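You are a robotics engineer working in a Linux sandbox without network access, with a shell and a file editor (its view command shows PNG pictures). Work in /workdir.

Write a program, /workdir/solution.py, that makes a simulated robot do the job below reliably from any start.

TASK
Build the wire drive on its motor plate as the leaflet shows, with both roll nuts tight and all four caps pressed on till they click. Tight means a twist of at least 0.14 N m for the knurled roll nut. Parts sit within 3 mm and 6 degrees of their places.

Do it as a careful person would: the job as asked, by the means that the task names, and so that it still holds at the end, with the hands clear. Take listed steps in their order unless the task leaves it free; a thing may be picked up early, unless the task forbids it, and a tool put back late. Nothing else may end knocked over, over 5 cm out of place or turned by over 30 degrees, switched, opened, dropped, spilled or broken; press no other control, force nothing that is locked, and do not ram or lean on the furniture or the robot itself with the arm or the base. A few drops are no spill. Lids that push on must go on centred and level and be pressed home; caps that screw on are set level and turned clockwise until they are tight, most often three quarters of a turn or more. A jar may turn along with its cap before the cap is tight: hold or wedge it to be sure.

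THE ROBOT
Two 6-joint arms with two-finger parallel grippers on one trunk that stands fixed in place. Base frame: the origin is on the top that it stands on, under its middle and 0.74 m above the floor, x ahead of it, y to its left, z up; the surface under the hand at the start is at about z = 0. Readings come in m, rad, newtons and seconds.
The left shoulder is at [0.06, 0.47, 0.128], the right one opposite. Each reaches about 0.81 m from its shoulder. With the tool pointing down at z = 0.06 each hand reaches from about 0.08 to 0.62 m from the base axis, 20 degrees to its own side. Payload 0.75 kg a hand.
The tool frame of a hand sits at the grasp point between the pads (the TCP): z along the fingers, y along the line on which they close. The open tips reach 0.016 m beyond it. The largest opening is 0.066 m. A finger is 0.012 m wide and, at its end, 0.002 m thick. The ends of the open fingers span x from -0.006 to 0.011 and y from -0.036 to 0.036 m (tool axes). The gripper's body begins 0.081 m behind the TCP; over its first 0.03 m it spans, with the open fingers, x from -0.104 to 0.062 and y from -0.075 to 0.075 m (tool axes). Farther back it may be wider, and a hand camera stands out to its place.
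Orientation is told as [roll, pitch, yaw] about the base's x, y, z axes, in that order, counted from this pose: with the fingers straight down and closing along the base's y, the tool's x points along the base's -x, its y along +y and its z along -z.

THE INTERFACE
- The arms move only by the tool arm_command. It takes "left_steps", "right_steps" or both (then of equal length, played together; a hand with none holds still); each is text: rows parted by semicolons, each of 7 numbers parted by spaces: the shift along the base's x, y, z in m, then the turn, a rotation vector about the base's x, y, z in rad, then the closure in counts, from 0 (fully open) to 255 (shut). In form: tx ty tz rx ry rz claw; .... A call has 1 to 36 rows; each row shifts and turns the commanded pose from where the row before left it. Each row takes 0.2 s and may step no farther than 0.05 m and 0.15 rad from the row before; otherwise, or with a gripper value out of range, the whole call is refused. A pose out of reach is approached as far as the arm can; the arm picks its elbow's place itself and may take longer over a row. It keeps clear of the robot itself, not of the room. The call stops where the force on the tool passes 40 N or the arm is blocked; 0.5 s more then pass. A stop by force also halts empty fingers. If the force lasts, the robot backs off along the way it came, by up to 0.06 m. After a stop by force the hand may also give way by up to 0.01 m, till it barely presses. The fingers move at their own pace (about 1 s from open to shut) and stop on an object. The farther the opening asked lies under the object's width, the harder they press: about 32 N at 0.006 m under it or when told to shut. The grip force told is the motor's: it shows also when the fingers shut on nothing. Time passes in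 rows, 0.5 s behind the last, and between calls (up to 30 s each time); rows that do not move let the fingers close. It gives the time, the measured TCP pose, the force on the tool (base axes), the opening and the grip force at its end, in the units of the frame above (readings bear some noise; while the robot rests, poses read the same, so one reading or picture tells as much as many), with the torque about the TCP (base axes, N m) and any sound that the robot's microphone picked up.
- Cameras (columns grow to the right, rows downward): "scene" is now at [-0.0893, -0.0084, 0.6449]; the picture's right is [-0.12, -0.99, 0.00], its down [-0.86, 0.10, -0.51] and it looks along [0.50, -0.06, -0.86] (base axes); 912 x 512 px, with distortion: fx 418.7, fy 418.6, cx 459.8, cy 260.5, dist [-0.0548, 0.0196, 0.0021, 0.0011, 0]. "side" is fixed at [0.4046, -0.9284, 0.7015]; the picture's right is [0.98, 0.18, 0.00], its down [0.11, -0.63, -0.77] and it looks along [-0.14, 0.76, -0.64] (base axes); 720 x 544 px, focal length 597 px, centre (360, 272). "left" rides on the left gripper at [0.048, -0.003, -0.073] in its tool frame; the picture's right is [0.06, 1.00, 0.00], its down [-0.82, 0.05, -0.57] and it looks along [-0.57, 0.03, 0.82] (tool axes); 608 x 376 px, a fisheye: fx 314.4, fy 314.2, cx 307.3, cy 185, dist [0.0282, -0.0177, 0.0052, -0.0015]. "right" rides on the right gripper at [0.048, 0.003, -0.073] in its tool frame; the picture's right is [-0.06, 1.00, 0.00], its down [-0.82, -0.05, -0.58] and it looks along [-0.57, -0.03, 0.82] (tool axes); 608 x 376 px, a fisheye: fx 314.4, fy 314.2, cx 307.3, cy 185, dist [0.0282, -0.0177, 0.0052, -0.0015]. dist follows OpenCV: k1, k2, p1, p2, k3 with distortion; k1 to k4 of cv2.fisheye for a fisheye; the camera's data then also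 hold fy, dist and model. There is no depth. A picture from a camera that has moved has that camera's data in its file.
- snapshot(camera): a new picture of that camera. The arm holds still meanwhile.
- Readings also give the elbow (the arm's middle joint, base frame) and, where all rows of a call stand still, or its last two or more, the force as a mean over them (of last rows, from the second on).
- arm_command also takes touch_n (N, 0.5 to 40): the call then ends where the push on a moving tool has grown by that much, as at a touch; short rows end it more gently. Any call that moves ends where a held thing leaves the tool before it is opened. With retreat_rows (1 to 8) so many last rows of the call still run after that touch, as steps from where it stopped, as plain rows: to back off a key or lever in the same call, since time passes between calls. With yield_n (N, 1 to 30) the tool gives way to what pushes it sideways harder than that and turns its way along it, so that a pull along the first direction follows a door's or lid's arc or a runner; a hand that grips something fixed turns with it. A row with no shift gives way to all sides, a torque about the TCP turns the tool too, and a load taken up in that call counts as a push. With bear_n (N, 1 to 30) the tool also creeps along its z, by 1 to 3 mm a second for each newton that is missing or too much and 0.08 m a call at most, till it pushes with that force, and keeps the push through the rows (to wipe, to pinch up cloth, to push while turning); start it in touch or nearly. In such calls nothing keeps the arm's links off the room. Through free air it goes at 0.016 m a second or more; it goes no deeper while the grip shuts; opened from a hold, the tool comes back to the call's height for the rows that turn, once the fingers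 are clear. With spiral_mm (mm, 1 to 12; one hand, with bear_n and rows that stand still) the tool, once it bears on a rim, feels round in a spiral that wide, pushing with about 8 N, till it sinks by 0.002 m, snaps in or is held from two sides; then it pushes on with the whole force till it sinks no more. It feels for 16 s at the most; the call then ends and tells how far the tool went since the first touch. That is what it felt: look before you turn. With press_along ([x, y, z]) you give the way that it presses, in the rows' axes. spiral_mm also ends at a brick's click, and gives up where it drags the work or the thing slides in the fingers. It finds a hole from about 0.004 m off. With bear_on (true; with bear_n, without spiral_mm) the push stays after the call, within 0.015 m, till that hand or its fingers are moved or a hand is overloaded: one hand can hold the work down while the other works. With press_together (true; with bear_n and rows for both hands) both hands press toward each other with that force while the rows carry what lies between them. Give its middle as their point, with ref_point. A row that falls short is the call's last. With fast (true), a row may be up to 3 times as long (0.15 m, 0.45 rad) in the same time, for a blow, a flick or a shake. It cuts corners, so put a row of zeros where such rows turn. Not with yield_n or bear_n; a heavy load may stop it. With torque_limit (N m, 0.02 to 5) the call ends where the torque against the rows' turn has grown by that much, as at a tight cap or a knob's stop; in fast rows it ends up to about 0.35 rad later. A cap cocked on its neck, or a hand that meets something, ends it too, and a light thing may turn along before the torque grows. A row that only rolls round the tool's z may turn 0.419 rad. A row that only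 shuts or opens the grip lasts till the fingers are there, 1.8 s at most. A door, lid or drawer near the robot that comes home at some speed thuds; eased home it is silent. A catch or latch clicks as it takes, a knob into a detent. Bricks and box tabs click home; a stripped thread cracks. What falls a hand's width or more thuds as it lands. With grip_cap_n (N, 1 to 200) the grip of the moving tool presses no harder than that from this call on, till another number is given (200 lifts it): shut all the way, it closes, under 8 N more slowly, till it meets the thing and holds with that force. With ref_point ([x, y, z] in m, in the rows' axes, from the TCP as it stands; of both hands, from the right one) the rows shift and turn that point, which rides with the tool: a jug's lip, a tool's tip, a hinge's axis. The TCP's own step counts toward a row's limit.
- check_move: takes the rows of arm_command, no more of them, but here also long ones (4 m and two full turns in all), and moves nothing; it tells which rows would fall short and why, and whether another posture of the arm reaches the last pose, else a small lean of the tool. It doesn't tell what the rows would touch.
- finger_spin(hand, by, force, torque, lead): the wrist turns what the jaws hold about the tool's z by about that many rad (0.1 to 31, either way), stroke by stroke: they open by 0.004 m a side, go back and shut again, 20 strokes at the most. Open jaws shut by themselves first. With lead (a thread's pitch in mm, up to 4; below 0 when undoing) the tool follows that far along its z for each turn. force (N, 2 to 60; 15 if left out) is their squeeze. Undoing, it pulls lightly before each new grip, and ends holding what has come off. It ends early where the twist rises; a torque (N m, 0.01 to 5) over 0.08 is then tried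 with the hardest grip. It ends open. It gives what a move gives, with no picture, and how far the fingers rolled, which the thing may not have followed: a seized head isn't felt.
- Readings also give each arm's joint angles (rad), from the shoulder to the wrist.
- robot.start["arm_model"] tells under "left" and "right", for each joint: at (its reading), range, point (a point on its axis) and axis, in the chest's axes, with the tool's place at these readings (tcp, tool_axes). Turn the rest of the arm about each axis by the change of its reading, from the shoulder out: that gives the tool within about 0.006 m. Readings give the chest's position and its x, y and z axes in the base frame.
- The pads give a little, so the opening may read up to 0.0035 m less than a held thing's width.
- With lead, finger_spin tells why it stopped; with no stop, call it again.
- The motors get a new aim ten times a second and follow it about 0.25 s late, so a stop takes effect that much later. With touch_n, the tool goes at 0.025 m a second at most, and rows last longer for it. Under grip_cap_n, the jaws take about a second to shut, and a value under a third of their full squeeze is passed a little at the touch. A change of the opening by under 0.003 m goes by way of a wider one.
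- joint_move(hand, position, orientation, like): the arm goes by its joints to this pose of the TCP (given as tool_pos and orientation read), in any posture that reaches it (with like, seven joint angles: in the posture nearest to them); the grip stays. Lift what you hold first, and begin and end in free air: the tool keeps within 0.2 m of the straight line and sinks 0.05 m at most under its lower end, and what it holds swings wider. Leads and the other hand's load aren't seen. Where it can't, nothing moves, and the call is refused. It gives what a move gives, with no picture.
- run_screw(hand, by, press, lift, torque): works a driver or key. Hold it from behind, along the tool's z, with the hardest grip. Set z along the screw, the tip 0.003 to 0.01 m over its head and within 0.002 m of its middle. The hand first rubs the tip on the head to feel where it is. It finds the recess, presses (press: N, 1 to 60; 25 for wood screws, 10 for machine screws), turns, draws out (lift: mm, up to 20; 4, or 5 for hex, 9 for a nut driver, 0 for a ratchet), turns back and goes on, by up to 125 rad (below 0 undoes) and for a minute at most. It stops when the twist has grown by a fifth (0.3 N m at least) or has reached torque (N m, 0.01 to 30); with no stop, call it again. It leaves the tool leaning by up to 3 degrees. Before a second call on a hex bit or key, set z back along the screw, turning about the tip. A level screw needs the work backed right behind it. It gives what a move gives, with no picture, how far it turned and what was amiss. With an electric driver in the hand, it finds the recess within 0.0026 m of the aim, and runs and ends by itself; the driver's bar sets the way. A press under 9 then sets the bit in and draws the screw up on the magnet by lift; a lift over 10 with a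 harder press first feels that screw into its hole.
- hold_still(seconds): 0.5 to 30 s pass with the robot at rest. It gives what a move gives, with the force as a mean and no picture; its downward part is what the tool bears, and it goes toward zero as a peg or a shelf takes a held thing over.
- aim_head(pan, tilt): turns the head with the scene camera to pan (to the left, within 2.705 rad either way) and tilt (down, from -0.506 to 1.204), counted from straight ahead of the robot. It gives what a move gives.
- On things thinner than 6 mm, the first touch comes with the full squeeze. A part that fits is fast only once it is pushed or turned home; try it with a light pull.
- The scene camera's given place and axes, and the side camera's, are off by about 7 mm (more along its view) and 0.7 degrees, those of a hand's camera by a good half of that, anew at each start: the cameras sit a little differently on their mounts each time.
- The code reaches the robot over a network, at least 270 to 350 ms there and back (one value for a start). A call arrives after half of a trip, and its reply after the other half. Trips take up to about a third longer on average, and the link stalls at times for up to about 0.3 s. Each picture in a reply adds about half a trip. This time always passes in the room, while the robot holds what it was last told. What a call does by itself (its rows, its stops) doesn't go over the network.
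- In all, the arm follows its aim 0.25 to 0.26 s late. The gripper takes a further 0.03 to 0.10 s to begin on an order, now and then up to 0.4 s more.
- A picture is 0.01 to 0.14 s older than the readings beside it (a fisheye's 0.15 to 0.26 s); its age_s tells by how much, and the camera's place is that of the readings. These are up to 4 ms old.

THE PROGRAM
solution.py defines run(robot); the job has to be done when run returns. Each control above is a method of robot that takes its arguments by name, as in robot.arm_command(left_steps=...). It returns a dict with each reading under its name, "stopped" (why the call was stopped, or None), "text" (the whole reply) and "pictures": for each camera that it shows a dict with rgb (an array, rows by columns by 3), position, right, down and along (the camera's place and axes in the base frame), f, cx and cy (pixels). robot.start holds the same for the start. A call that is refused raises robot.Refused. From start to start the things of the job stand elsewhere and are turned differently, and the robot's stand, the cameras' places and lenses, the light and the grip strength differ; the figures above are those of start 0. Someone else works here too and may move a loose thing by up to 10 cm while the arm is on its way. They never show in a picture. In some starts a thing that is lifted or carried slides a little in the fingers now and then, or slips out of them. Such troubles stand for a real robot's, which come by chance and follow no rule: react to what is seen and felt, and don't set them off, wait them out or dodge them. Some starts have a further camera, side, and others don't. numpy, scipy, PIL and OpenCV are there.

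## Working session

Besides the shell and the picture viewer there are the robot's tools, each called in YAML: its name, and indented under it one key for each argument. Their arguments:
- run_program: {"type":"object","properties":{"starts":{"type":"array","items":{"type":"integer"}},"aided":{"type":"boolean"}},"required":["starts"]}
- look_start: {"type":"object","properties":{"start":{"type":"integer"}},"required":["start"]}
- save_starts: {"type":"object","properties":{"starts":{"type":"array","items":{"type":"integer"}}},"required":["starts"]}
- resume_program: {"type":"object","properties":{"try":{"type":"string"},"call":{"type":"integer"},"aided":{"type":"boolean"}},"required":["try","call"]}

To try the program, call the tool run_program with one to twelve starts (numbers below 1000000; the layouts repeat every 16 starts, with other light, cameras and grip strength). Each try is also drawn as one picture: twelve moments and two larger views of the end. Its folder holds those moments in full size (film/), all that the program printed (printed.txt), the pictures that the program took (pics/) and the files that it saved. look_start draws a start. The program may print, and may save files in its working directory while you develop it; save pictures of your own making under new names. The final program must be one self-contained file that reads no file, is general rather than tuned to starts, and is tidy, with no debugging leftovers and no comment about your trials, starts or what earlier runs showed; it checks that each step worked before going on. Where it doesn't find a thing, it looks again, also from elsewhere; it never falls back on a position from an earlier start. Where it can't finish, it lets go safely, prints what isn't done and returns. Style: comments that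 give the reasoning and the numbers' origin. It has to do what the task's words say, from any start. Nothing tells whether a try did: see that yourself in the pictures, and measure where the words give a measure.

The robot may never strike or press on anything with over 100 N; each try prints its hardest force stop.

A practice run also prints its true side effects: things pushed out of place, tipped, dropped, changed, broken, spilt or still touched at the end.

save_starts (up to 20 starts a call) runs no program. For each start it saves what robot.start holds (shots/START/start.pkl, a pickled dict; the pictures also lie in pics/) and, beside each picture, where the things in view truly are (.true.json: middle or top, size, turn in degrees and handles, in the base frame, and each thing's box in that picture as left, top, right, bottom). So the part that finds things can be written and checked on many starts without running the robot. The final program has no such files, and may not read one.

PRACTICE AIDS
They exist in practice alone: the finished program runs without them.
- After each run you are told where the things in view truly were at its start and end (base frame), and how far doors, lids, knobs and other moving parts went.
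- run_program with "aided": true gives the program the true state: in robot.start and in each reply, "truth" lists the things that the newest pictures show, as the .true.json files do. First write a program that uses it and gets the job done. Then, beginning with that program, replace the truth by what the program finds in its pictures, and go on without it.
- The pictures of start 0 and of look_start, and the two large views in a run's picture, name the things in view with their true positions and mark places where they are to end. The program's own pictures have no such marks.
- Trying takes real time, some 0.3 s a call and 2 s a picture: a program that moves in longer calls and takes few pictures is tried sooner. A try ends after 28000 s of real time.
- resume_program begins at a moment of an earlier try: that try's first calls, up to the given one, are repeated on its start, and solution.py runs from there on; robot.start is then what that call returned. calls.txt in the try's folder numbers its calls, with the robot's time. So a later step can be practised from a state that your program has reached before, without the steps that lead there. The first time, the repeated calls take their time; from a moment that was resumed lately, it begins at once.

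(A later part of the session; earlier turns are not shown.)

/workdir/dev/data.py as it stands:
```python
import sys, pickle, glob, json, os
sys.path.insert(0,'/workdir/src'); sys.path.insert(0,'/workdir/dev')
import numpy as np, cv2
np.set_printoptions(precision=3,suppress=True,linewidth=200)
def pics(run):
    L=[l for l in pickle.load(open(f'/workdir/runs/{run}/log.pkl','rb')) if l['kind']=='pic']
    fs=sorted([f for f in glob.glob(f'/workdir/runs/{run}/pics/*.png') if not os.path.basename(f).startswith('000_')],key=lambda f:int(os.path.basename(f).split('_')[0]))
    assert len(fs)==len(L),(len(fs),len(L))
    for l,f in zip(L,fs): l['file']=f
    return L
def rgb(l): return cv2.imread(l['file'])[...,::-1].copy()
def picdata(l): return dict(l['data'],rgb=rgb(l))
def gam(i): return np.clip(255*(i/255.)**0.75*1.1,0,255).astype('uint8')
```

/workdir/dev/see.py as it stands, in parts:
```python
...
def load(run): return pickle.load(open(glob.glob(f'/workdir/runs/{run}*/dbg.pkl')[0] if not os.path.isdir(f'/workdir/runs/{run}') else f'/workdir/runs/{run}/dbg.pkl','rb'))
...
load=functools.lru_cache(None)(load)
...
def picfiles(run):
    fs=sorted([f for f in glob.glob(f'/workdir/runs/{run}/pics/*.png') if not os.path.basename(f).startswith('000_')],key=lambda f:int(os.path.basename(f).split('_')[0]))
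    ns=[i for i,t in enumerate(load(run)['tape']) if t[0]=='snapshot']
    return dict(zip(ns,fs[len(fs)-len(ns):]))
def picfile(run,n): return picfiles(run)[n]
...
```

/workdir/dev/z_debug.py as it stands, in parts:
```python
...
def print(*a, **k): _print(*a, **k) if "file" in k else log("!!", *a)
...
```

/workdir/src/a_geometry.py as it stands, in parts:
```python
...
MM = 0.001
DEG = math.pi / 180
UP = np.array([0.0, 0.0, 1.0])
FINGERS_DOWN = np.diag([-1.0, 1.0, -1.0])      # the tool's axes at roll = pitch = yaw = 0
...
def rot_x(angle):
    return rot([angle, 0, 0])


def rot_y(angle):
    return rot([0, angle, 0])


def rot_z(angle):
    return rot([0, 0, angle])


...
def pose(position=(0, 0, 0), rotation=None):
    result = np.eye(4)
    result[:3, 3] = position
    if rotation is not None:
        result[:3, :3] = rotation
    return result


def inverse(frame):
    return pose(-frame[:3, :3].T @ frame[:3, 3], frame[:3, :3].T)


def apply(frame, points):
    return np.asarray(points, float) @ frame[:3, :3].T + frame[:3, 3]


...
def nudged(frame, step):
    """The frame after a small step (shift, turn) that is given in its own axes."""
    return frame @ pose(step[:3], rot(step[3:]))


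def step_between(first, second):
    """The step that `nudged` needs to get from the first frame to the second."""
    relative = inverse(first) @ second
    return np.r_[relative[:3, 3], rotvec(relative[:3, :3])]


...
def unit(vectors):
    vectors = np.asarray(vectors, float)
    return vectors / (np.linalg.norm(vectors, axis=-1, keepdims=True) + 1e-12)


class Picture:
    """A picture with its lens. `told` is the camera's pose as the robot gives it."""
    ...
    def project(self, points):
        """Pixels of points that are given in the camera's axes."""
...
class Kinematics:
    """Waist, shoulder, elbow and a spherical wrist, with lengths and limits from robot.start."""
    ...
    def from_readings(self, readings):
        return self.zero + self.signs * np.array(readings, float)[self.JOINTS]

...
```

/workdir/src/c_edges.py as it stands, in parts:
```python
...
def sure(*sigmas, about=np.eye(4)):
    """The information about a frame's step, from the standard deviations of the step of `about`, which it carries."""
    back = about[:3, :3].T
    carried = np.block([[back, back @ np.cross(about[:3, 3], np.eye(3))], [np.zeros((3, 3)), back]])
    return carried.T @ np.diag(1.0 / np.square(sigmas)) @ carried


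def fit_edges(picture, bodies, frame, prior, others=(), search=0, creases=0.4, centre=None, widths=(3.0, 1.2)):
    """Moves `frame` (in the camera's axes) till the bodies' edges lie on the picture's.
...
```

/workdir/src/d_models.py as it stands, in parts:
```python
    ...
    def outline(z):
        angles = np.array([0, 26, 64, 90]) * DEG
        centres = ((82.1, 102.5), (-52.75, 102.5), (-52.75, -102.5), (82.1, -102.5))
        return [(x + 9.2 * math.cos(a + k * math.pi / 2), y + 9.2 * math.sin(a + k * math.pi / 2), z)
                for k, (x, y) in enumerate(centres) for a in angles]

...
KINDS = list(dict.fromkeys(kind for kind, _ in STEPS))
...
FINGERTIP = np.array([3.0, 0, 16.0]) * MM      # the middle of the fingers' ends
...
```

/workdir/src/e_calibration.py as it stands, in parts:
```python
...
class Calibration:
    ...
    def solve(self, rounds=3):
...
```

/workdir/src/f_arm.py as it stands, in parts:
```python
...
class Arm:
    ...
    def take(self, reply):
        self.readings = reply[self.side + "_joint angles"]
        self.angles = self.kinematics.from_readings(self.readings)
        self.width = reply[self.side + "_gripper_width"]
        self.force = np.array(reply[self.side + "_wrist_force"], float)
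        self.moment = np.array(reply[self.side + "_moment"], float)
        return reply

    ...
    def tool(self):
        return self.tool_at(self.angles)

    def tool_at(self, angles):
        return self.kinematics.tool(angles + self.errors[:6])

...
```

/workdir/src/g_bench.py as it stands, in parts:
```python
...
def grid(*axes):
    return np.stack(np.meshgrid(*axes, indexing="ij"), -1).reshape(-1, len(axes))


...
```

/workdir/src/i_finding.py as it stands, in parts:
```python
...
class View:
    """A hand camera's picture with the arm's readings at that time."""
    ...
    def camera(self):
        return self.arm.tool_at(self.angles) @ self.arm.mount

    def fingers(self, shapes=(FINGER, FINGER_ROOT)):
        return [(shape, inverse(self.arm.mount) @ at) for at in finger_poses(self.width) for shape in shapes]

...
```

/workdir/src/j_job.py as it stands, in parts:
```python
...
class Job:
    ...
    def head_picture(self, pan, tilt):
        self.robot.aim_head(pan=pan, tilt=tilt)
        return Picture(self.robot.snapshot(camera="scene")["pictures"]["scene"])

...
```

```bash
cd /workdir/dev; cat > trace.py <<'E'
"""trace.py RUN n0 n1: per-call measured tool (radial,tang,z rel. first) and q-aim"""
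from see import *
from j_job import *
np.set_printoptions(precision=1,floatmode='fixed',sign=' ')
run=sys.argv[1]; T=load(run)['tape']; st=T[0][2]
for n0,n1 in zip(map(int,sys.argv[2::2]),map(int,sys.argv[3::2])):
  P0=None
  for n in range(n0,n1+1):
    name,kw,r=T[n]
    if name!='joint_move': continue
    s=kw['hand']; K=Kinematics(st,s); q=K.from_readings(r[s+'_joint angles']); a=kw['orientation']; C=pose(kw['position'],rot_z(a[2])@rot_y(a[1])@rot_x(a[0])@FINGERS_DOWN); aim=K.solve(C)
    if P0 is None: P0=K.tool(q)[:3,3]; R=rot_z(-q[0]); q0=q; print(s,np.round(q,2).tolist())
    print(n,R@(K.tool(q)[:3,3]-P0)*1e3,'dq',np.rint((q-q0)*1e3).astype(int),'lag',np.rint((q-aim)*1e3).astype(int),np.rint(R@r[s+'_wrist_force']).astype(int),round(r['t']-T[n-1][2].get('t',0),1) if 't' in T[n-1][2] else ''); q0=q
E
grep "lower" ../runs/011_start3/full.txt | sed -n '8,9p;15,17p;21,23p' | cut -c1-150; python3 trace.py 011_start3 2010 2024 1165 1172;  grep "^\[3[5-8].*\(lower\|over\)" ../runs/011_start4/full.txt | cut -c1-150
```

```text
[1173]   lower [12.7  9.6  9.4] [ 4.7 10.1 15.2]
[1179]   lower [14.1  9.8  9.5  8.9] [ 4.6  9.  15.4]
[1280]   lower [30.1 27.9 25.8] [10.3 17.5  3.4]
[1291]   lower [27.5 24.2 21.2 16.8 13.8 11.1  8.2  4.9  2.3] [2.2 2.5 5.2]
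[1304]   lower [5.2 5.1] [-0.3  2.  13.3]
[2022]   lower [22.4 19.9 16.  12.4 11.6] [  6.5 -15.1   2. ]
[2035]   lower [18.3 18.1] [  8.  -19.8   5.6]
[2043]   lower [18.4 14.9 12.1  9.8  5.8  5. ] [  6.  -15.7   1. ]
left [-1.18, 0.9, 0.66, 0.11, 1.46, -0.92]
2010 [ 0.0  0.0  0.0] dq [ 0  0  0  0  0  0] lag [-2 41  5  3  0 -5] [25 -1  1] 
2011 [ 0.4 -2.2 -1.9] dq [-7  0  7  9 -8 -9] lag [  5  41  -5 -10   9   7] [ 22   0   1] 1.0
2013 [-1.6  0.0  2.5] dq [ 7 -7 -3 -9 12  6] lag [-3 39 24  2 -9 -9] [ 6  0 -7] 
2014 [-0.5 -1.9  0.9] dq [ -9   0   7  16 -11  -9] lag [ 2 39 -2 -4  7  4] [ 20   0   2] 1.0
2016 [-1.4  0.8  3.5] dq [  9  -2  -6 -12   9  10] lag [-3 39 14  5 -2 -7] [13  0 -3] 
2017 [-1.1 -2.0 -1.0] dq [ -9   0  16  12 -16  -8] lag [ 2 39 -3 -6  9  7] [ 22   0   2] 1.1
2019 [-1.1 -2.0 -3.5] dq [  0  -2  12   0 -12  -2] lag [ 2 37 -2 -6  9  6] [ 23   0   1] 
2020 [-1.7 -2.0 -7.5] dq [  0   0  13   0 -10  -2] lag [ 2 37 -1 -6 10  6] [ 21   0   2] 1.0
2021 [ -1.6  -2.1 -11.1] dq [  0   0  12   0 -13  -1] lag [ 2 37  0 -6  8  6] [ 21   0   1] 1.1
2022 [ -0.6  -2.1 -11.8] dq [ 0  0  3  0 -8  0] lag [ 2 36 -7 -6 11  8] [ 16   0   2] 1.0
2023 [-1.5  0.2 -4.8] dq [  7  11 -45  -9  49 -39] lag [-2 10 13  1  1  4] [-19   0  -4] 1.1
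2024 [ 0.1  0.7 -5.7] dq [ -7  -2   9  23 -16 -12] lag [ 5  8 -9  1 11  8] [ 12   1  13] 1.0
right [1.15, 0.78, 0.86, 0.03, 1.46, -0.29]
1166 [ 0.0  0.0  0.0] dq [ 0  0  0  0  0  0] lag [ 1 38 14  0 -1  1] [ 1  0 -8] 
1167 [ 1.0 -3.6 -4.0] dq [-13   0  14  16 -20 -12] lag [ 2  8 -1 -6  5  8] [ 4  1  4] 1.0
1169 [ 0.4  0.4  1.1] dq [ 13  -2 -14 -14  18   2] lag [ 0 36 15  2 -4 -3] [ 1  0 -7] 
1170 [ 1.4 -2.6 -2.3] dq [-11   0  12  14 -18 -13] lag [ 3  6 -2 -6  4  4] [ 4  0  5] 1.1
1172 [ 1.2 -2.6 -5.5] dq [ 0  2  7  0 -7 -1] lag [ 3  6 -4 -6  7  3] [ 10   0  12] 
[359]   over [-0.18  0.36 -2.71] enc [-0.28  0.26 -1.72] bias [0. 0. 0.]
[362]   over [ 0.57 -0.21 -1.13] enc [-0.34 -0.05 -0.34] bias [ 0.1 -0.3  2.2]
[365]   over [0.14 0.22 2.34] enc [ 0.16 -0.43  2.67] bias [-0.3 -0.1  3.1]
[368]   lower [17.7 14.3 11.9 11.3] [ 2.3  4.6 13.6]
[371]   over [-0.   -0.52 -0.83] enc [ 0.21 -0.26  0.36] bias [-0.4 -0.3  1.2]
[374]   over [-0.1   0.7  -0.07] enc [-0.63  0.41  0.5 ] bias [-0.4  0.1  1.9]
[377]   over [-0.4  -0.48 -0.52] enc [-0.54 -1.01 -0.37] bias [-0.3 -0.4  1.9]
[380]   over [0.66 0.16 0.01] enc [ 0.61 -0.34  0.64] bias [-0.  -0.1  2.3]
[382]   lower [14.9 12.1 11.4] [2.1 3.7 9.6]
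[385]   over [-0.39  0.27 -0.37] enc [-0.8   0.42  1.2 ] bias [-0.6 -0.2  2.3]
[388]   over [ 0.23 -0.24  1.51] enc [ 0.12 -0.13  2.33] bias [-0.2 -0.4  2.6]
[3514]   over [-0.45  0.03  1.17] enc [-0.08 -0.29  1.67] bias [0. 0. 0.]
[3520]   lower [15.7 12.4  9.   6.7  2.5  0.1 -0.5] [ 10.5 -14.4   1.8]
```

```bash
cd /workdir/dev; for a in "4 1393 orange" "5 1314 inlet" "5 3167 spring" "4 539 roll" "1 410 roll" "3 1142 middle"; do set -- $a; awk -v n=$2 -F'[][]' '$2>=n' ../runs/011_start$1/full.txt | grep "held $3\|true held" | head -5 | cut -c1-100| tr -s ' ' | tr '\n' ';'; echo; done
```

```text
[1414] see held orange pressure arm 0.24 209 [ 0.9 -1. 0.6 -0.5 -0.8 -1.6];[1414] true held [-8. 6. 4.] tilt 0;[1417] see held orange pressure arm 0.27 208 [ 0.9 -0.8 0.6 -0.2 -1.1 -0.1];[1417] true held [4. 6. 4.] tilt 1;[1420] see held orange pressure arm 0.30 208 [ 0.8 -0.8 0.6 -0.8 -1.9 -0.9];
[1331] see held inlet guide 0.68 78 [ 2.6 0.3 -0.1 1.5 1.1 -48.3];[1334] see held inlet guide 0.47 81 [-0.1 1.1 -0.1 1.9 0. -8.1];[1334] true held [-9. 2. -6.] tilt 1;[1337] see held inlet guide 0.55 81 [ 0.2 0.1 -0.1 2.1 1.2 42.2];[1337] true held [-8. -0. -6.] tilt 0;
[3188] see held spring tensioner 0.33 166 [ -1.4 -2.4 -0.2 3.7 -1.8 -14.3];[3188] true held [-13. 2. -0.] tilt 8;[3192] see held spring tensioner 0.29 166 [ -0.9 -2. -0.1 5.5 -0.8 -25.8];[3192] true held [-6. -0. -3.] tilt 10;[3195] see held spring tensioner 0.30 167 [ -0.8 -2.3 -0.1 3.3 -0.6 -11.9];
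[556] see held roll nut 0.36 52 [-0.4 -1.4 -0.1 -0.4 -0.2 0. ];[559] see held roll nut 0.30 48 [-0.9 -1. -0.1 -0.5 -0.2 0. ];[562] see held roll nut 0.29 52 [-0.5 -1.3 -0.1 0.2 -0.1 0. ];[1257] true held [-0. 1. 3.] tilt 1;[1260] true held [-0. 1. 2.] tilt 0;
[427] see held roll nut 0.39 55 [-0.1 -0. -0. -0.2 -0.2 0. ];[427] true held [3. 0. 3.] tilt 0;[430] see held roll nut 0.38 51 [ 0.2 1.3 -0. -0.3 0.1 -0. ];[433] see held roll nut 0.36 55 [ 0. 1.1 0. -0.3 0. -0. ];[436] see held roll nut 0.40 53 [ 0.1 -2.5 -0.1 0.5 -0. -0. ];
[1159] see held middle guide 0.63 102 [ 0.1 -0.3 -0.1 -2.2 0.6 -1.2];[1162] see held middle guide 0.59 102 [ 0.2 1.1 -0.2 -0.3 0.1 3. ];[1162] true held [ 6. 1. -2.] tilt 1;[1165] see held middle guide 0.66 102 [ 0.2 -0.3 -0.1 0.4 0.4 23.4];[1168] see held middle guide 0.67 102 [-0.1 0.1 -0.1 0.5 0. -8.4];
```

```bash
cd /workdir/dev; python3 see.py 011_start4 1411 1414 1420 556 011_start5 1328 1331 1337 3188 011_start1 427 436 011_start3 1159 1171 && echo ok
```

```text
ok
```

View /workdir/tmp/a.png

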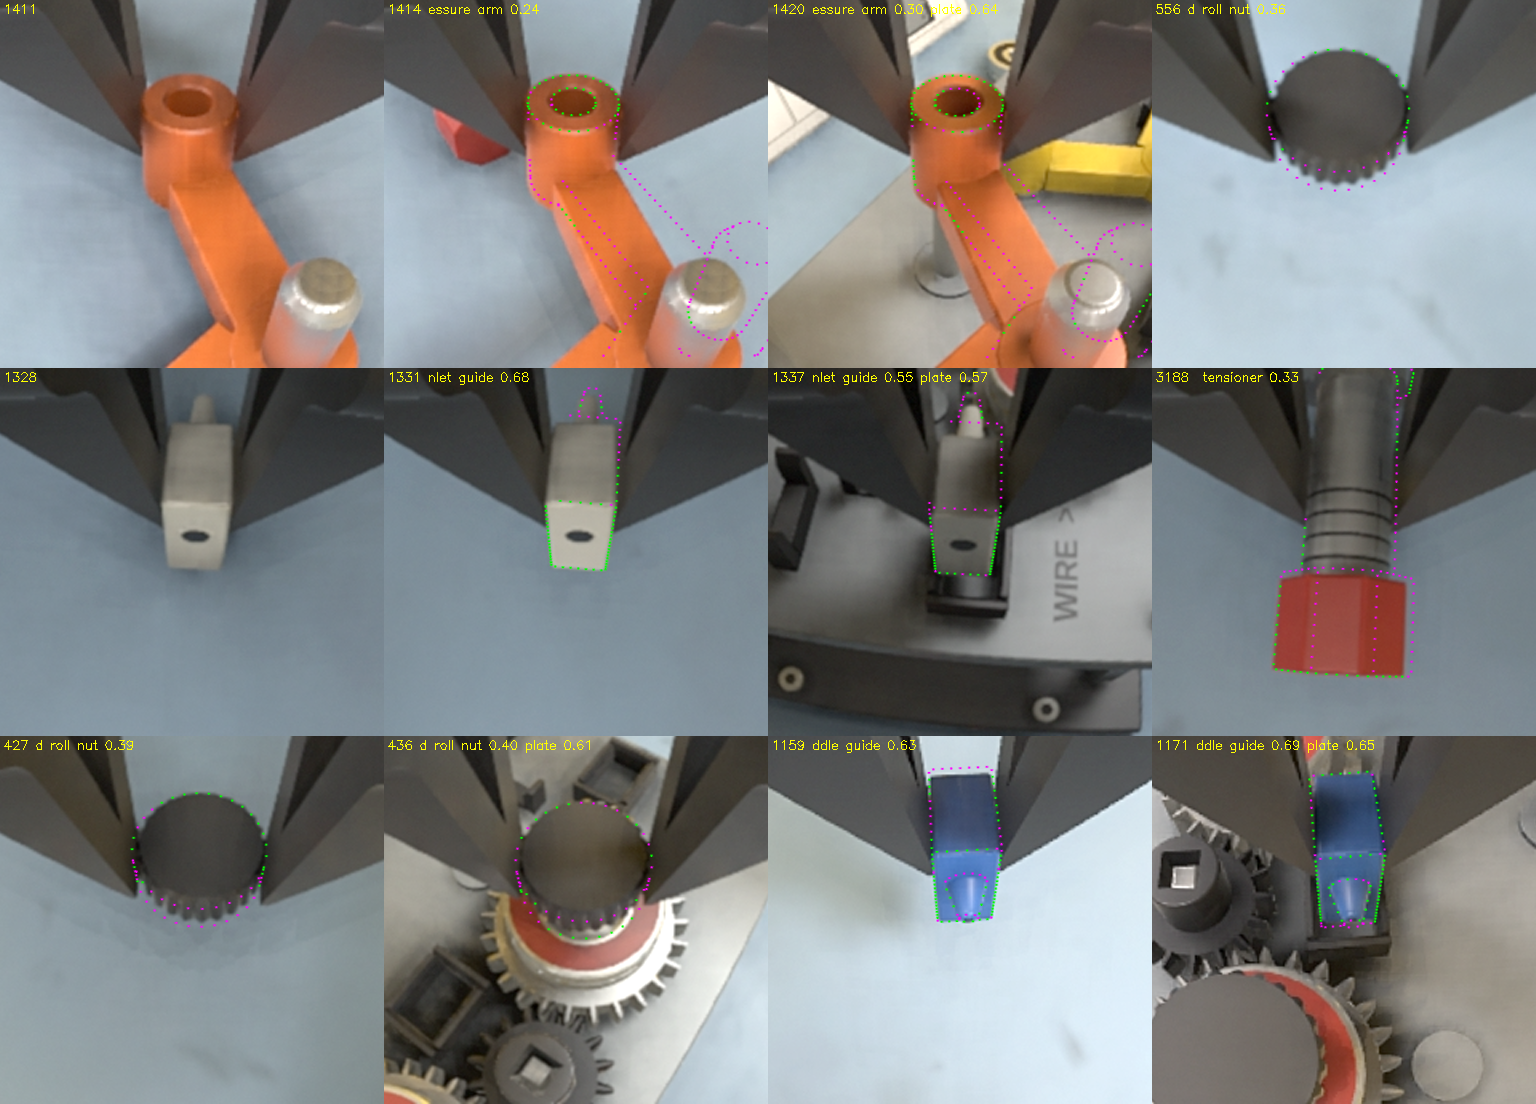

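```bash
cd /workdir/dev; cat > state.py <<'E'
from see import *
import j_job as J
from j_job import *
class Upk(pickle.Unpickler):
    def persistent_load(s,k): return None if k=='robot' else KINDS[int(k[1:])] if k[0]=='K' else getattr(J,k[1:])
def state(run,k=None):
    if k is None: k=max(int(f.split('state')[-1][:-4]) for f in glob.glob(f'/workdir/runs/{run}/state*.pkl'))
    return Upk(open(f'/workdir/runs/{run}/state{k}.pkl','rb')).load()[0]
def view(run,n,job):
    T=load(run)['tape']; s=T[n][1]['camera']; m=n
    while isinstance(T[m][2],str) or s+'_joint angles' not in T[m][2]: m-=1
    v=View.__new__(View); v.arm=job.arms[s=='right']; v.arm.take(T[m][2]); v.angles=v.arm.angles; v.width=v.arm.width
    v.picture=Picture(dict(T[n][2]['pictures'][s],rgb=cv2.imread(picfile(run,n))[...,::-1])); v.n=n; v.picture.n=n; return v
def truth(run,n):
    t=load(run)['tape'][n][2].get('truth') or []; return [u for u in (t['things'] if isinstance(t,dict) else t) if 'centre' in u]
def crop(v,p,r,size=250,fit=None):
    X=apply(inverse(v.camera),p); c=v.picture.project(X); k=size/(2*r*v.picture.focal[0]/np.linalg.norm(X))
    M=np.array([[-k,0,size/2+k*c[0]],[0,-k,size/2+k*c[1]]]); im=cv2.warpAffine(gam(v.picture.rgb[...,::-1]),M,(size,size),flags=cv2.INTER_CUBIC)
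    if fit is not None and hasattr(fit,'outline'):
        for q,ok in zip(v.picture.project(apply(fit.frame,fit.outline.points)),fit.found>0.4): cv2.circle(im,tuple(int(a) for a in np.rint((M[:,:2]@q+M[:,2])*16)),10,(0,255,0) if ok else (255,0,255),-1,cv2.LINE_AA,4)
    return im
def label(im,t,y=12): cv2.putText(im,t,(3,y),0,0.4,(0,0,0),2); cv2.putText(im,t,(3,y),0,0.4,(0,255,255)); return im
import builtins
builtins.log=lambda *a,**k:None; builtins.show=lambda *a,**k:None; builtins.tell_held=lambda *a:None
E
python3 - <<'E'
from state import *
ims=[]
for run,ns in (('011_start1',(466,483)),('011_start3',(390,442,510))):
    j=state(run)
    for n in ns:
        v=view(run,n,j); ims.append(label(crop(v,apply(v.arm.tool,(0,0,.012)),0.025,300),str(n)))
# most oblique views of mounted nut, table nut
for run,p,rng in (('011_start3',None,(1106,1400)),('011_start4',None,(1237,1600)),('011_start3',(0.21,0.252,0.008),(10,382)),('011_start1',(0.168,0.001,0.008),(540,700))):
    j=state(run); p=apply(j.bench.plate.frame,(-.02,-.04,.035)) if p is None else np.array(p); o=[]
    for n in picfiles(run):
        if rng[0]<n<rng[1]:
            v=view(run,n,j); X=apply(inverse(v.camera),p); c=v.picture.project(X); d=v.camera[:3,3]-p
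            if 30<c[0]<578 and 25<c[1]<125 and np.linalg.norm(d)<0.3: o.append((-np.linalg.norm(d[:2])/np.linalg.norm(d)**1.5,n))
    for _,n in sorted(o)[:7:3][:3 if rng[0]>1000 else 2]: ims.append(label(crop(view(run,n,j),p,0.025,300),str(n)))
plot.grid(ims,5,'/workdir/tmp/a.png')
E
```

```text
(no output)
```

View /workdir/tmp/a.png

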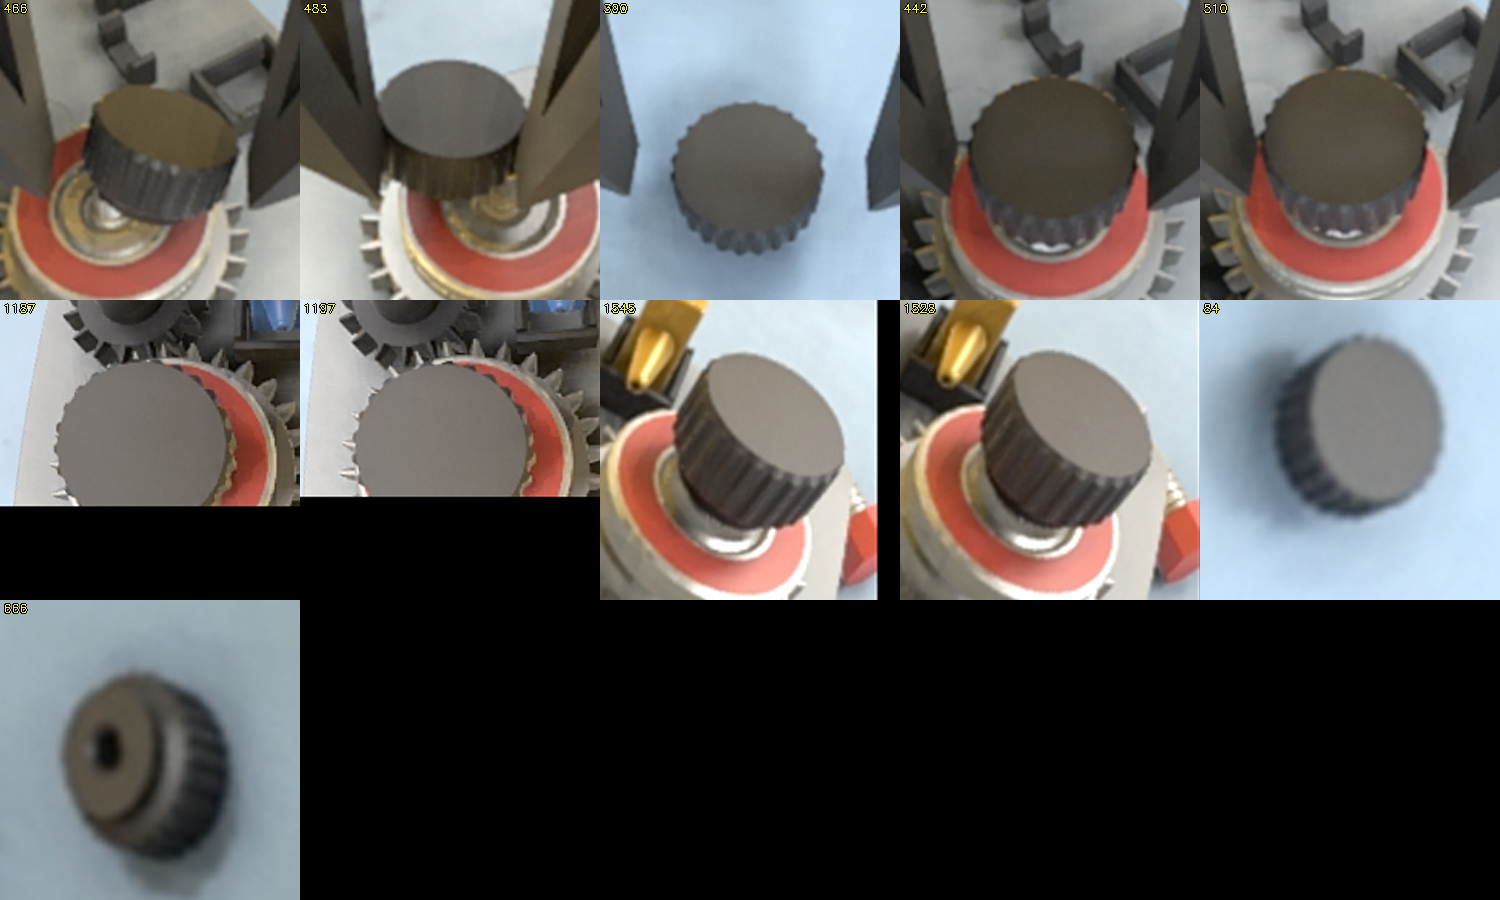

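```bash
cd /workdir/dev; cat > carries.py <<'E'
from state import *
import re
def carries(run):
    """(kind, thing, n_close, n_grip, [n_held...])"""
    j=state(run); txt=open(f'/workdir/runs/{run}/full.txt').read()
    for blk in re.split(r'\n(?=\[\d+\] ##)',txt)[1:]:
        name=re.match(r'\[\d+\] ## ([a-z ]+) ',blk).group(1); kind=[k for k in KINDS if k.name==name][0]
        g=re.search(r'\[(\d+)\] +gripped',blk); held=[int(x) for x in re.findall(r'\[(\d+)\] +see held',blk)]
        if not g or not held: continue
        n=int(re.findall(r'\[(\d+)\] +see '+name,blk)[1]); v=view(run,n,j)
        th=[t for a,q,t,_,_ in j.calibration.sightings if t is not None and t.kind is kind and np.abs(q-v.angles).max()<1e-6]
        if th: yield j,kind,th[0],n,int(g.group(1))+1,held
E
cat > t_held.py <<'E'
from carries import *
np.set_printoptions(precision=1,floatmode='fixed')
def fmt(s): return '%4.1f %4.1f %4.1f|%3.0f %3.0f %3.0f'%(*s[:3]*1000,*s[3:]/DEG)
for run in sys.argv[1:]:
  for j,kind,th,n,g,held in carries(run):
    v=view(run,g,j); m=v.arm.mount; H=inverse(v.arm.tool_at(v.angles))@th.frame; H[1,3]-=apply(H,kind.grips[0].point)[1]
    up=H[:3,2]*(1,0,1); up=unit(up); P=pose(FINGERTIP-3*MM*UP,np.array([np.cross([0,1,0],up),[0,1,0],up]).T)
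    def go(v,H,sig,starts):
        A=inverse(H)@P; o=[]
        for s in starts:
            o.append(fit_edges(v.picture,[(kind.shape,np.eye(4))],inverse(m)@nudged(P,np.array(s,float))@inverse(A),sure(*sig,about=A),v.fingers(),search=6,centre=inverse(m)@H,widths=(4,2.5,1.2)))
        f=max(o,key=lambda f:f.score); return f,step_between(P,m@f.frame@A)
    f,s=go(v,H,(.0015,.0005,.0003,.01,.02,.15 if kind.period else .002),[(0,0,0,0,0,a) for a in ((0,-.08,.08,-.16,.16) if kind.period else (0,))]); H=m@f.frame
    out='%s %4d %-8s %.2f %s'%(run[-1],g,kind.name[:8],f.score,fmt(s))
    for h in held[:2]:
        f,s=go(view(run,h,j),H,(.0015,.0004,.004,.01,.12,.05 if kind.period else .002),[(0,0,z,0,a,0) for z in (0,-.004) for a in (0,-.15,.15)])
        out+='  / %.2f %s'%(f.score,fmt(s)) if np.abs(s[:3]).max()>0.0009 or np.abs(s[3:5]).max()>0.035 or f.score<.5 else '  / %.2f'%f.score
    print(out)
E
python3 t_held.py 011_start3 011_start4 > /tmp/h1 & python3 t_held.py 011_start5 011_start1 > /tmp/h2; wait; cat /tmp/h1 /tmp/h2 | tr -s ' '
```

```text
3 178 motor pi 0.66 -0.1 0.1 0.2| -0 -0 -0 / 0.66 / 0.68
3 222 drive ge 0.63 0.6 0.1 -0.9| -0 -1 0 / 0.67 0.5 -0.1 -1.3| 0 1 0 / 0.64 0.6 -0.1 -1.4| 0 1 0
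3 264 drive ge 0.60 0.4 -0.0 -0.2| -0 -0 -0 / 0.60 / 0.55
3 309 feed rol 0.78 0.7 -0.1 -0.0| 0 -1 -0 / 0.74 / 0.66 -0.5 0.1 1.0| -0 2 0
3 352 feed rol 0.66 0.1 0.1 0.0| -0 0 0 / 0.60 1.1 -0.1 -0.8| 0 -4 -0 / 0.68
3 398 roll nut 0.58 0.1 -0.0 -0.1| 0 0 0 / 0.64 0.8 -0.0 -1.9| 0 -18 0 / 0.67 1.0 -0.1 -2.3| 0 -18 -0
3 1120 outlet g 0.80 -0.1 0.0 -0.2| 0 -1 0 / 0.90 0.6 -0.0 -1.2| -0 0 0 / 0.74
3 1156 middle g 0.52 -0.4 0.4 -0.1| 0 -0 2 / 0.77 1.3 -0.4 -4.2| -0 -1 -2 / 0.45 -0.7 -0.2 -2.4| 0 6 -1
3 1222 inlet gu 0.75 -0.2 0.1 0.0| -0 -0 -0 / 0.81 0.6 0.1 -0.9| 0 1 -1 / 0.78
3 1263 yellow p 0.73 0.3 0.5 -0.8| 1 0 -1 / 0.86 0.2 -0.5 -2.2| -1 1 0 / 0.82 0.1 -0.4 -2.1| -1 1 0
3 1329 orange p 0.85 0.3 0.1 0.4| -1 0 -0 / 0.86 / 0.75
3 1372 pivot ca 0.75 -0.2 0.0 -0.0| -0 0 0 / 0.75 / 0.68
3 2003 pressure 0.88 0.4 -0.0 -0.0| 0 0 0 / 0.86 / 0.82
3 3287 spring t 0.81 0.6 -0.1 -0.1| 0 0 -0 / 0.86 / 0.87
4 184 motor pi 0.69 -0.6 0.0 0.2| -0 0 0 / 0.69 / 0.70
4 243 drive ge 0.66 1.0 -0.4 -0.0| 1 -1 -1 / 0.69
4 269 drive ge 0.47 -0.3 0.0 -0.3| -0 -1 -0 / 0.57 0.4 0.0 -1.3| -0 1 -0 / 0.54 0.4 0.0 -1.0| 0 1 0
4 307 drive ge 0.56 -0.1 0.0 0.2| -0 0 0 / 0.54 / 0.58
4 350 feed rol 0.63 -0.0 0.1 -0.2| -0 1 0 / 0.60 0.4 -0.1 -1.5| 0 -8 -0 / 0.64 -0.1 0.1 -1.0| -0 -6 -0
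4 435 feed rol 0.76 -0.5 -0.1 -0.0| 0 0 0 / 0.72 / 0.74 -0.2 0.1 -0.3| -0 -6 0
4 526 roll nut 0.37 -0.4 -0.7 -0.1| 0 0 -0 / 0.62 0.2 0.1 -0.3| 0 4 0
4 553 roll nut 0.40 -2.2 0.6 -0.1| -0 0 0 / 0.65 1.9 -0.5 -3.3| 0 -11 0 / 0.45 1.5 0.2 -1.2| -0 6 0
4 1251 outlet g 0.77 -0.5 0.1 0.0| 0 -0 0 / 0.84 / 0.74 0.3 -0.4 0.2| -0 -3 -2
4 1292 middle g 0.76 0.2 0.1 0.0| -0 -1 -0 / 0.79 / 0.43 -0.6 0.1 0.3| -0 3 -1
4 1329 inlet gu 0.69 -0.3 -0.1 0.0| 0 -1 1 / 0.78 / 0.78
4 1364 yellow p 0.72 -0.3 0.2 0.4| 0 -1 -0 / 0.75 / 0.70 0.8 -0.2 -1.0| -0 -1 0
4 1411 orange p 0.79 -3.6 0.3 0.4| -0 0 -11 / 0.78 / 0.70
4 1513 orange p 0.69 -0.9 -0.0 0.3| 0 0 -0 / 0.75 / 0.72
4 1557 pivot ca 0.65 0.4 0.0 0.1| 0 0 -0 / 0.79 -0.8 -0.1 1.8| 0 -0 -0
4 1586 pivot ca 0.48 -1.1 0.3 -0.1| -0 -0 0 / 0.57 1.3 -0.2 -3.5| 0 2 0 / 0.73
4 2226 pressure 0.75 -0.4 0.0 0.0| -0 0 0 / 0.71 / 0.77
4 3467 spring t 0.73 0.1 0.1 -0.2| -0 1 -0 / 0.76 / 0.70
5 218 motor pi 0.10 1.8 0.6 0.0| 0 -0 6 / 0.21 0.2 -0.1 3.3| -0 -8 5
5 249 motor pi 0.71 0.2 -0.0 -0.1| 0 -1 -0 / 0.70 / 0.69
5 284 drive ge 0.64 0.1 0.1 -0.2| 0 -1 14 / 0.64 / 0.65 0.4 -0.0 -3.0| 0 1 4
5 324 drive ge 0.53 0.2 0.0 0.1| 0 0 14 / 0.52
5 346 drive ge 0.54 -0.3 0.3 -0.3| 0 -1 -14 / 0.51 / 0.63
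5 389 feed rol 0.70 -0.7 0.0 -0.0| 0 0 0 / 0.69 0.0 -0.0 -0.6| -0 -7 -0 / 0.72 -0.3 0.1 -0.3| 0 -6 0
5 430 feed rol 0.62 -0.4 0.1 -0.3| 0 2 0 / 0.54 -0.4 0.0 -0.4| 0 -3 -0 / 0.64
5 474 roll nut 0.17 0.4 0.1 0.0| 0 -0 0 / 0.17 -0.6 0.1 0.9| 0 3 0
5 505 roll nut 0.40 -0.6 0.1 -0.1| 0 1 0 / 0.65 1.3 -0.3 -1.9| 0 4 -0 / 0.54 1.2 -0.1 -2.7| 0 -2 -0
5 1259 outlet g 0.77 -0.8 -0.1 -0.2| -0 -0 -0 / 0.83 / 0.72
5 1294 middle g 0.65 -0.5 0.1 -0.2| 0 -1 -1 / 0.80 1.0 -0.0 -2.1| -0 0 0 / 0.53 -0.4 -0.1 -0.8| 0 6 0
5 1328 inlet gu 0.68 0.3 2.8 -0.1| -0 0 -2 / 0.77 0.5 0.1 -2.8| 0 -1 1 / 0.65 0.1 0.0 -5.1| 0 -0 0
5 1496 inlet gu 0.74 -0.1 0.1 -0.2| -0 0 -1 / 0.76 0.5 0.0 -1.0| 0 3 0 / 0.79 -0.1 0.0 -0.3| 0 3 0
5 1527 yellow p 0.84 0.4 0.3 -0.1| -0 0 -0 / 0.82 / 0.78 0.0 -0.3 -1.0| -0 -0 0
5 1566 orange p 0.79 -0.9 0.0 -0.1| -0 -1 -0 / 0.81 / 0.75 0.5 -0.0 -1.0| -0 1 -0
5 1764 pressure 0.82 -0.0 0.1 -0.5| 0 1 -0 / 0.81 / 0.80
5 1805 pressure 0.85 0.4 2.7 -0.2| 0 0 -0 / 0.89
5 1832 pressure 0.80 -0.9 0.0 -0.1| 0 1 -0 / 0.77 / 0.78
5 3147 spring t 0.61 0.1 0.2 -0.4| 0 3 -1 / 0.82 1.6 -0.3 -2.3| 0 -2 1 / 0.79 1.4 -0.3 -2.2| 0 -2 1
1 188 motor pi 0.52 0.2 0.1 -0.3| 0 -2 -0 / 0.67 0.9 -0.0 -1.9| 0 1 0 / 0.72 0.9 0.0 -2.0| -0 1 0
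1 224 drive ge 0.63 -0.0 -0.0 0.2| 0 -0 0 / 0.57
1 250 drive ge 0.59 0.1 0.1 0.3| -0 0 0 / 0.60 / 0.61
1 290 drive ge 0.46 -0.2 0.1 -0.1| 0 -0 0 / 0.48 0.5 0.0 -0.8| -0 1 0 / 0.58
1 328 feed rol 0.67 0.3 -0.1 -0.1| 0 1 0 / 0.65 -0.3 0.2 0.8| -0 -6 0
1 354 feed rol 0.79 -0.0 0.1 0.1| -0 -0 -0 / 0.70 / 0.72
1 390 feed rol 0.66 -0.8 -0.1 -0.3| 0 2 0 / 0.65 0.7 0.2 -2.2| 0 1 0 / 0.76 0.8 0.1 -1.1| 0 -1 0
1 424 roll nut 0.33 -3.0 -0.4 -0.1| 0 0 -0 / 0.49 2.5 0.0 -2.9| -0 8 -0 / 0.48 2.5 0.4 -3.8| -0 -5 -0
1 1184 outlet g 0.65 0.0 -0.2 0.1| 1 0 -1 / 0.75 / 0.63 -1.4 0.0 1.5| -0 4 0
1 1247 middle g 0.58 -0.7 0.0 -0.1| -0 -0 0 / 0.71 0.2 0.1 -4.3| -0 0 0 / 0.53 0.3 -0.2 -4.6| -0 1 -2
1 1292 inlet gu 0.43 -1.3 -1.1 -0.0| -1 0 -3 / 0.81 -2.2 1.2 -7.3| 0 0 2 / 0.65 -3.1 0.9 -4.9| 0 -0 3
1 1329 yellow p 0.76 -0.6 0.1 -0.1| -0 2 1 / 0.76
1 1356 yellow p 0.76 0.0 0.3 0.2| -0 -1 -0 / 0.76 / 0.65 -0.9 -0.4 2.2| 1 2 1
1 1402 orange p 0.71 -1.0 0.0 -0.1| 0 -0 -2 / 0.73 0.6 -0.1 -1.3| 0 1 1 / 0.70 1.2 -0.1 -1.5| 0 2 2
1 1449 pivot ca 0.72 -0.2 0.1 0.0| -0 -0 0 / 0.58 / 0.65
1 2117 pressure 0.80 0.1 -0.0 0.0| -0 0 -0 / 0.77
1 2146 pressure 0.77 0.6 0.1 0.5| -0 -1 -0 / 0.86 -1.0 -0.1 1.4| -0 2 0 / 0.78 -0.9 -0.1 1.4| -0 2 0
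1 2180 pressure 0.69 -1.0 -0.1 -0.5| -0 3 0 / 0.81 1.4 0.1 -2.2| 0 -1 0 / 0.79 1.5 0.1 -2.3| 0 -2 -0
1 3478 spring t 0.71 -0.5 -0.0 -0.2| 0 2 -0 / 0.73 0.9 0.1 -1.2| 0 -1 -0
1 3498 spring t 0.67 -0.1 -0.0 -0.4| 0 2 -0 / 0.58 1.5 0.1 -2.0| 0 -2 -0 / 0.72 1.3 0.1 -1.8| 0 -2 -0
```

```bash
cd /workdir; wc -l src/* dev/*.py
```

```text
   196 src/a_geometry.py
   133 src/b_shapes.py
   182 src/c_edges.py
   152 src/d_models.py
    78 src/e_calibration.py
   168 src/f_arm.py
    76 src/g_bench.py
   187 src/h_planning.py
   107 src/i_finding.py
   358 src/j_job.py
    20 dev/abserr.py
    46 dev/ba.py
    24 dev/base0.py
    10 dev/build.py
    42 dev/camlib.py
    12 dev/carries.py
    37 dev/collect_arm.py
    16 dev/crop1.py
    13 dev/data.py
    26 dev/fingerfit.py
    25 dev/kin0.py
    42 dev/kinfit.py
    60 dev/partfit.py
    32 dev/partfit2.py
    37 dev/platefit.py
    24 dev/platefit2.py
    28 dev/plot.py
    28 dev/see.py
    28 dev/servo.py
    20 dev/servo2.py
    13 dev/servo3.py
    19 dev/servo4.py
    15 dev/servo5.py
    18 dev/servo6.py
    20 dev/servo7.py
    24 dev/state.py
    14 dev/stops.py
    10 dev/summ.py
    18 dev/t_held.py
    38 dev/t_plate.py
    13 dev/trace.py
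    25 dev/x_servo.py
    29 dev/x_servo2.py
   112 dev/z_debug.py
  2575 total
```

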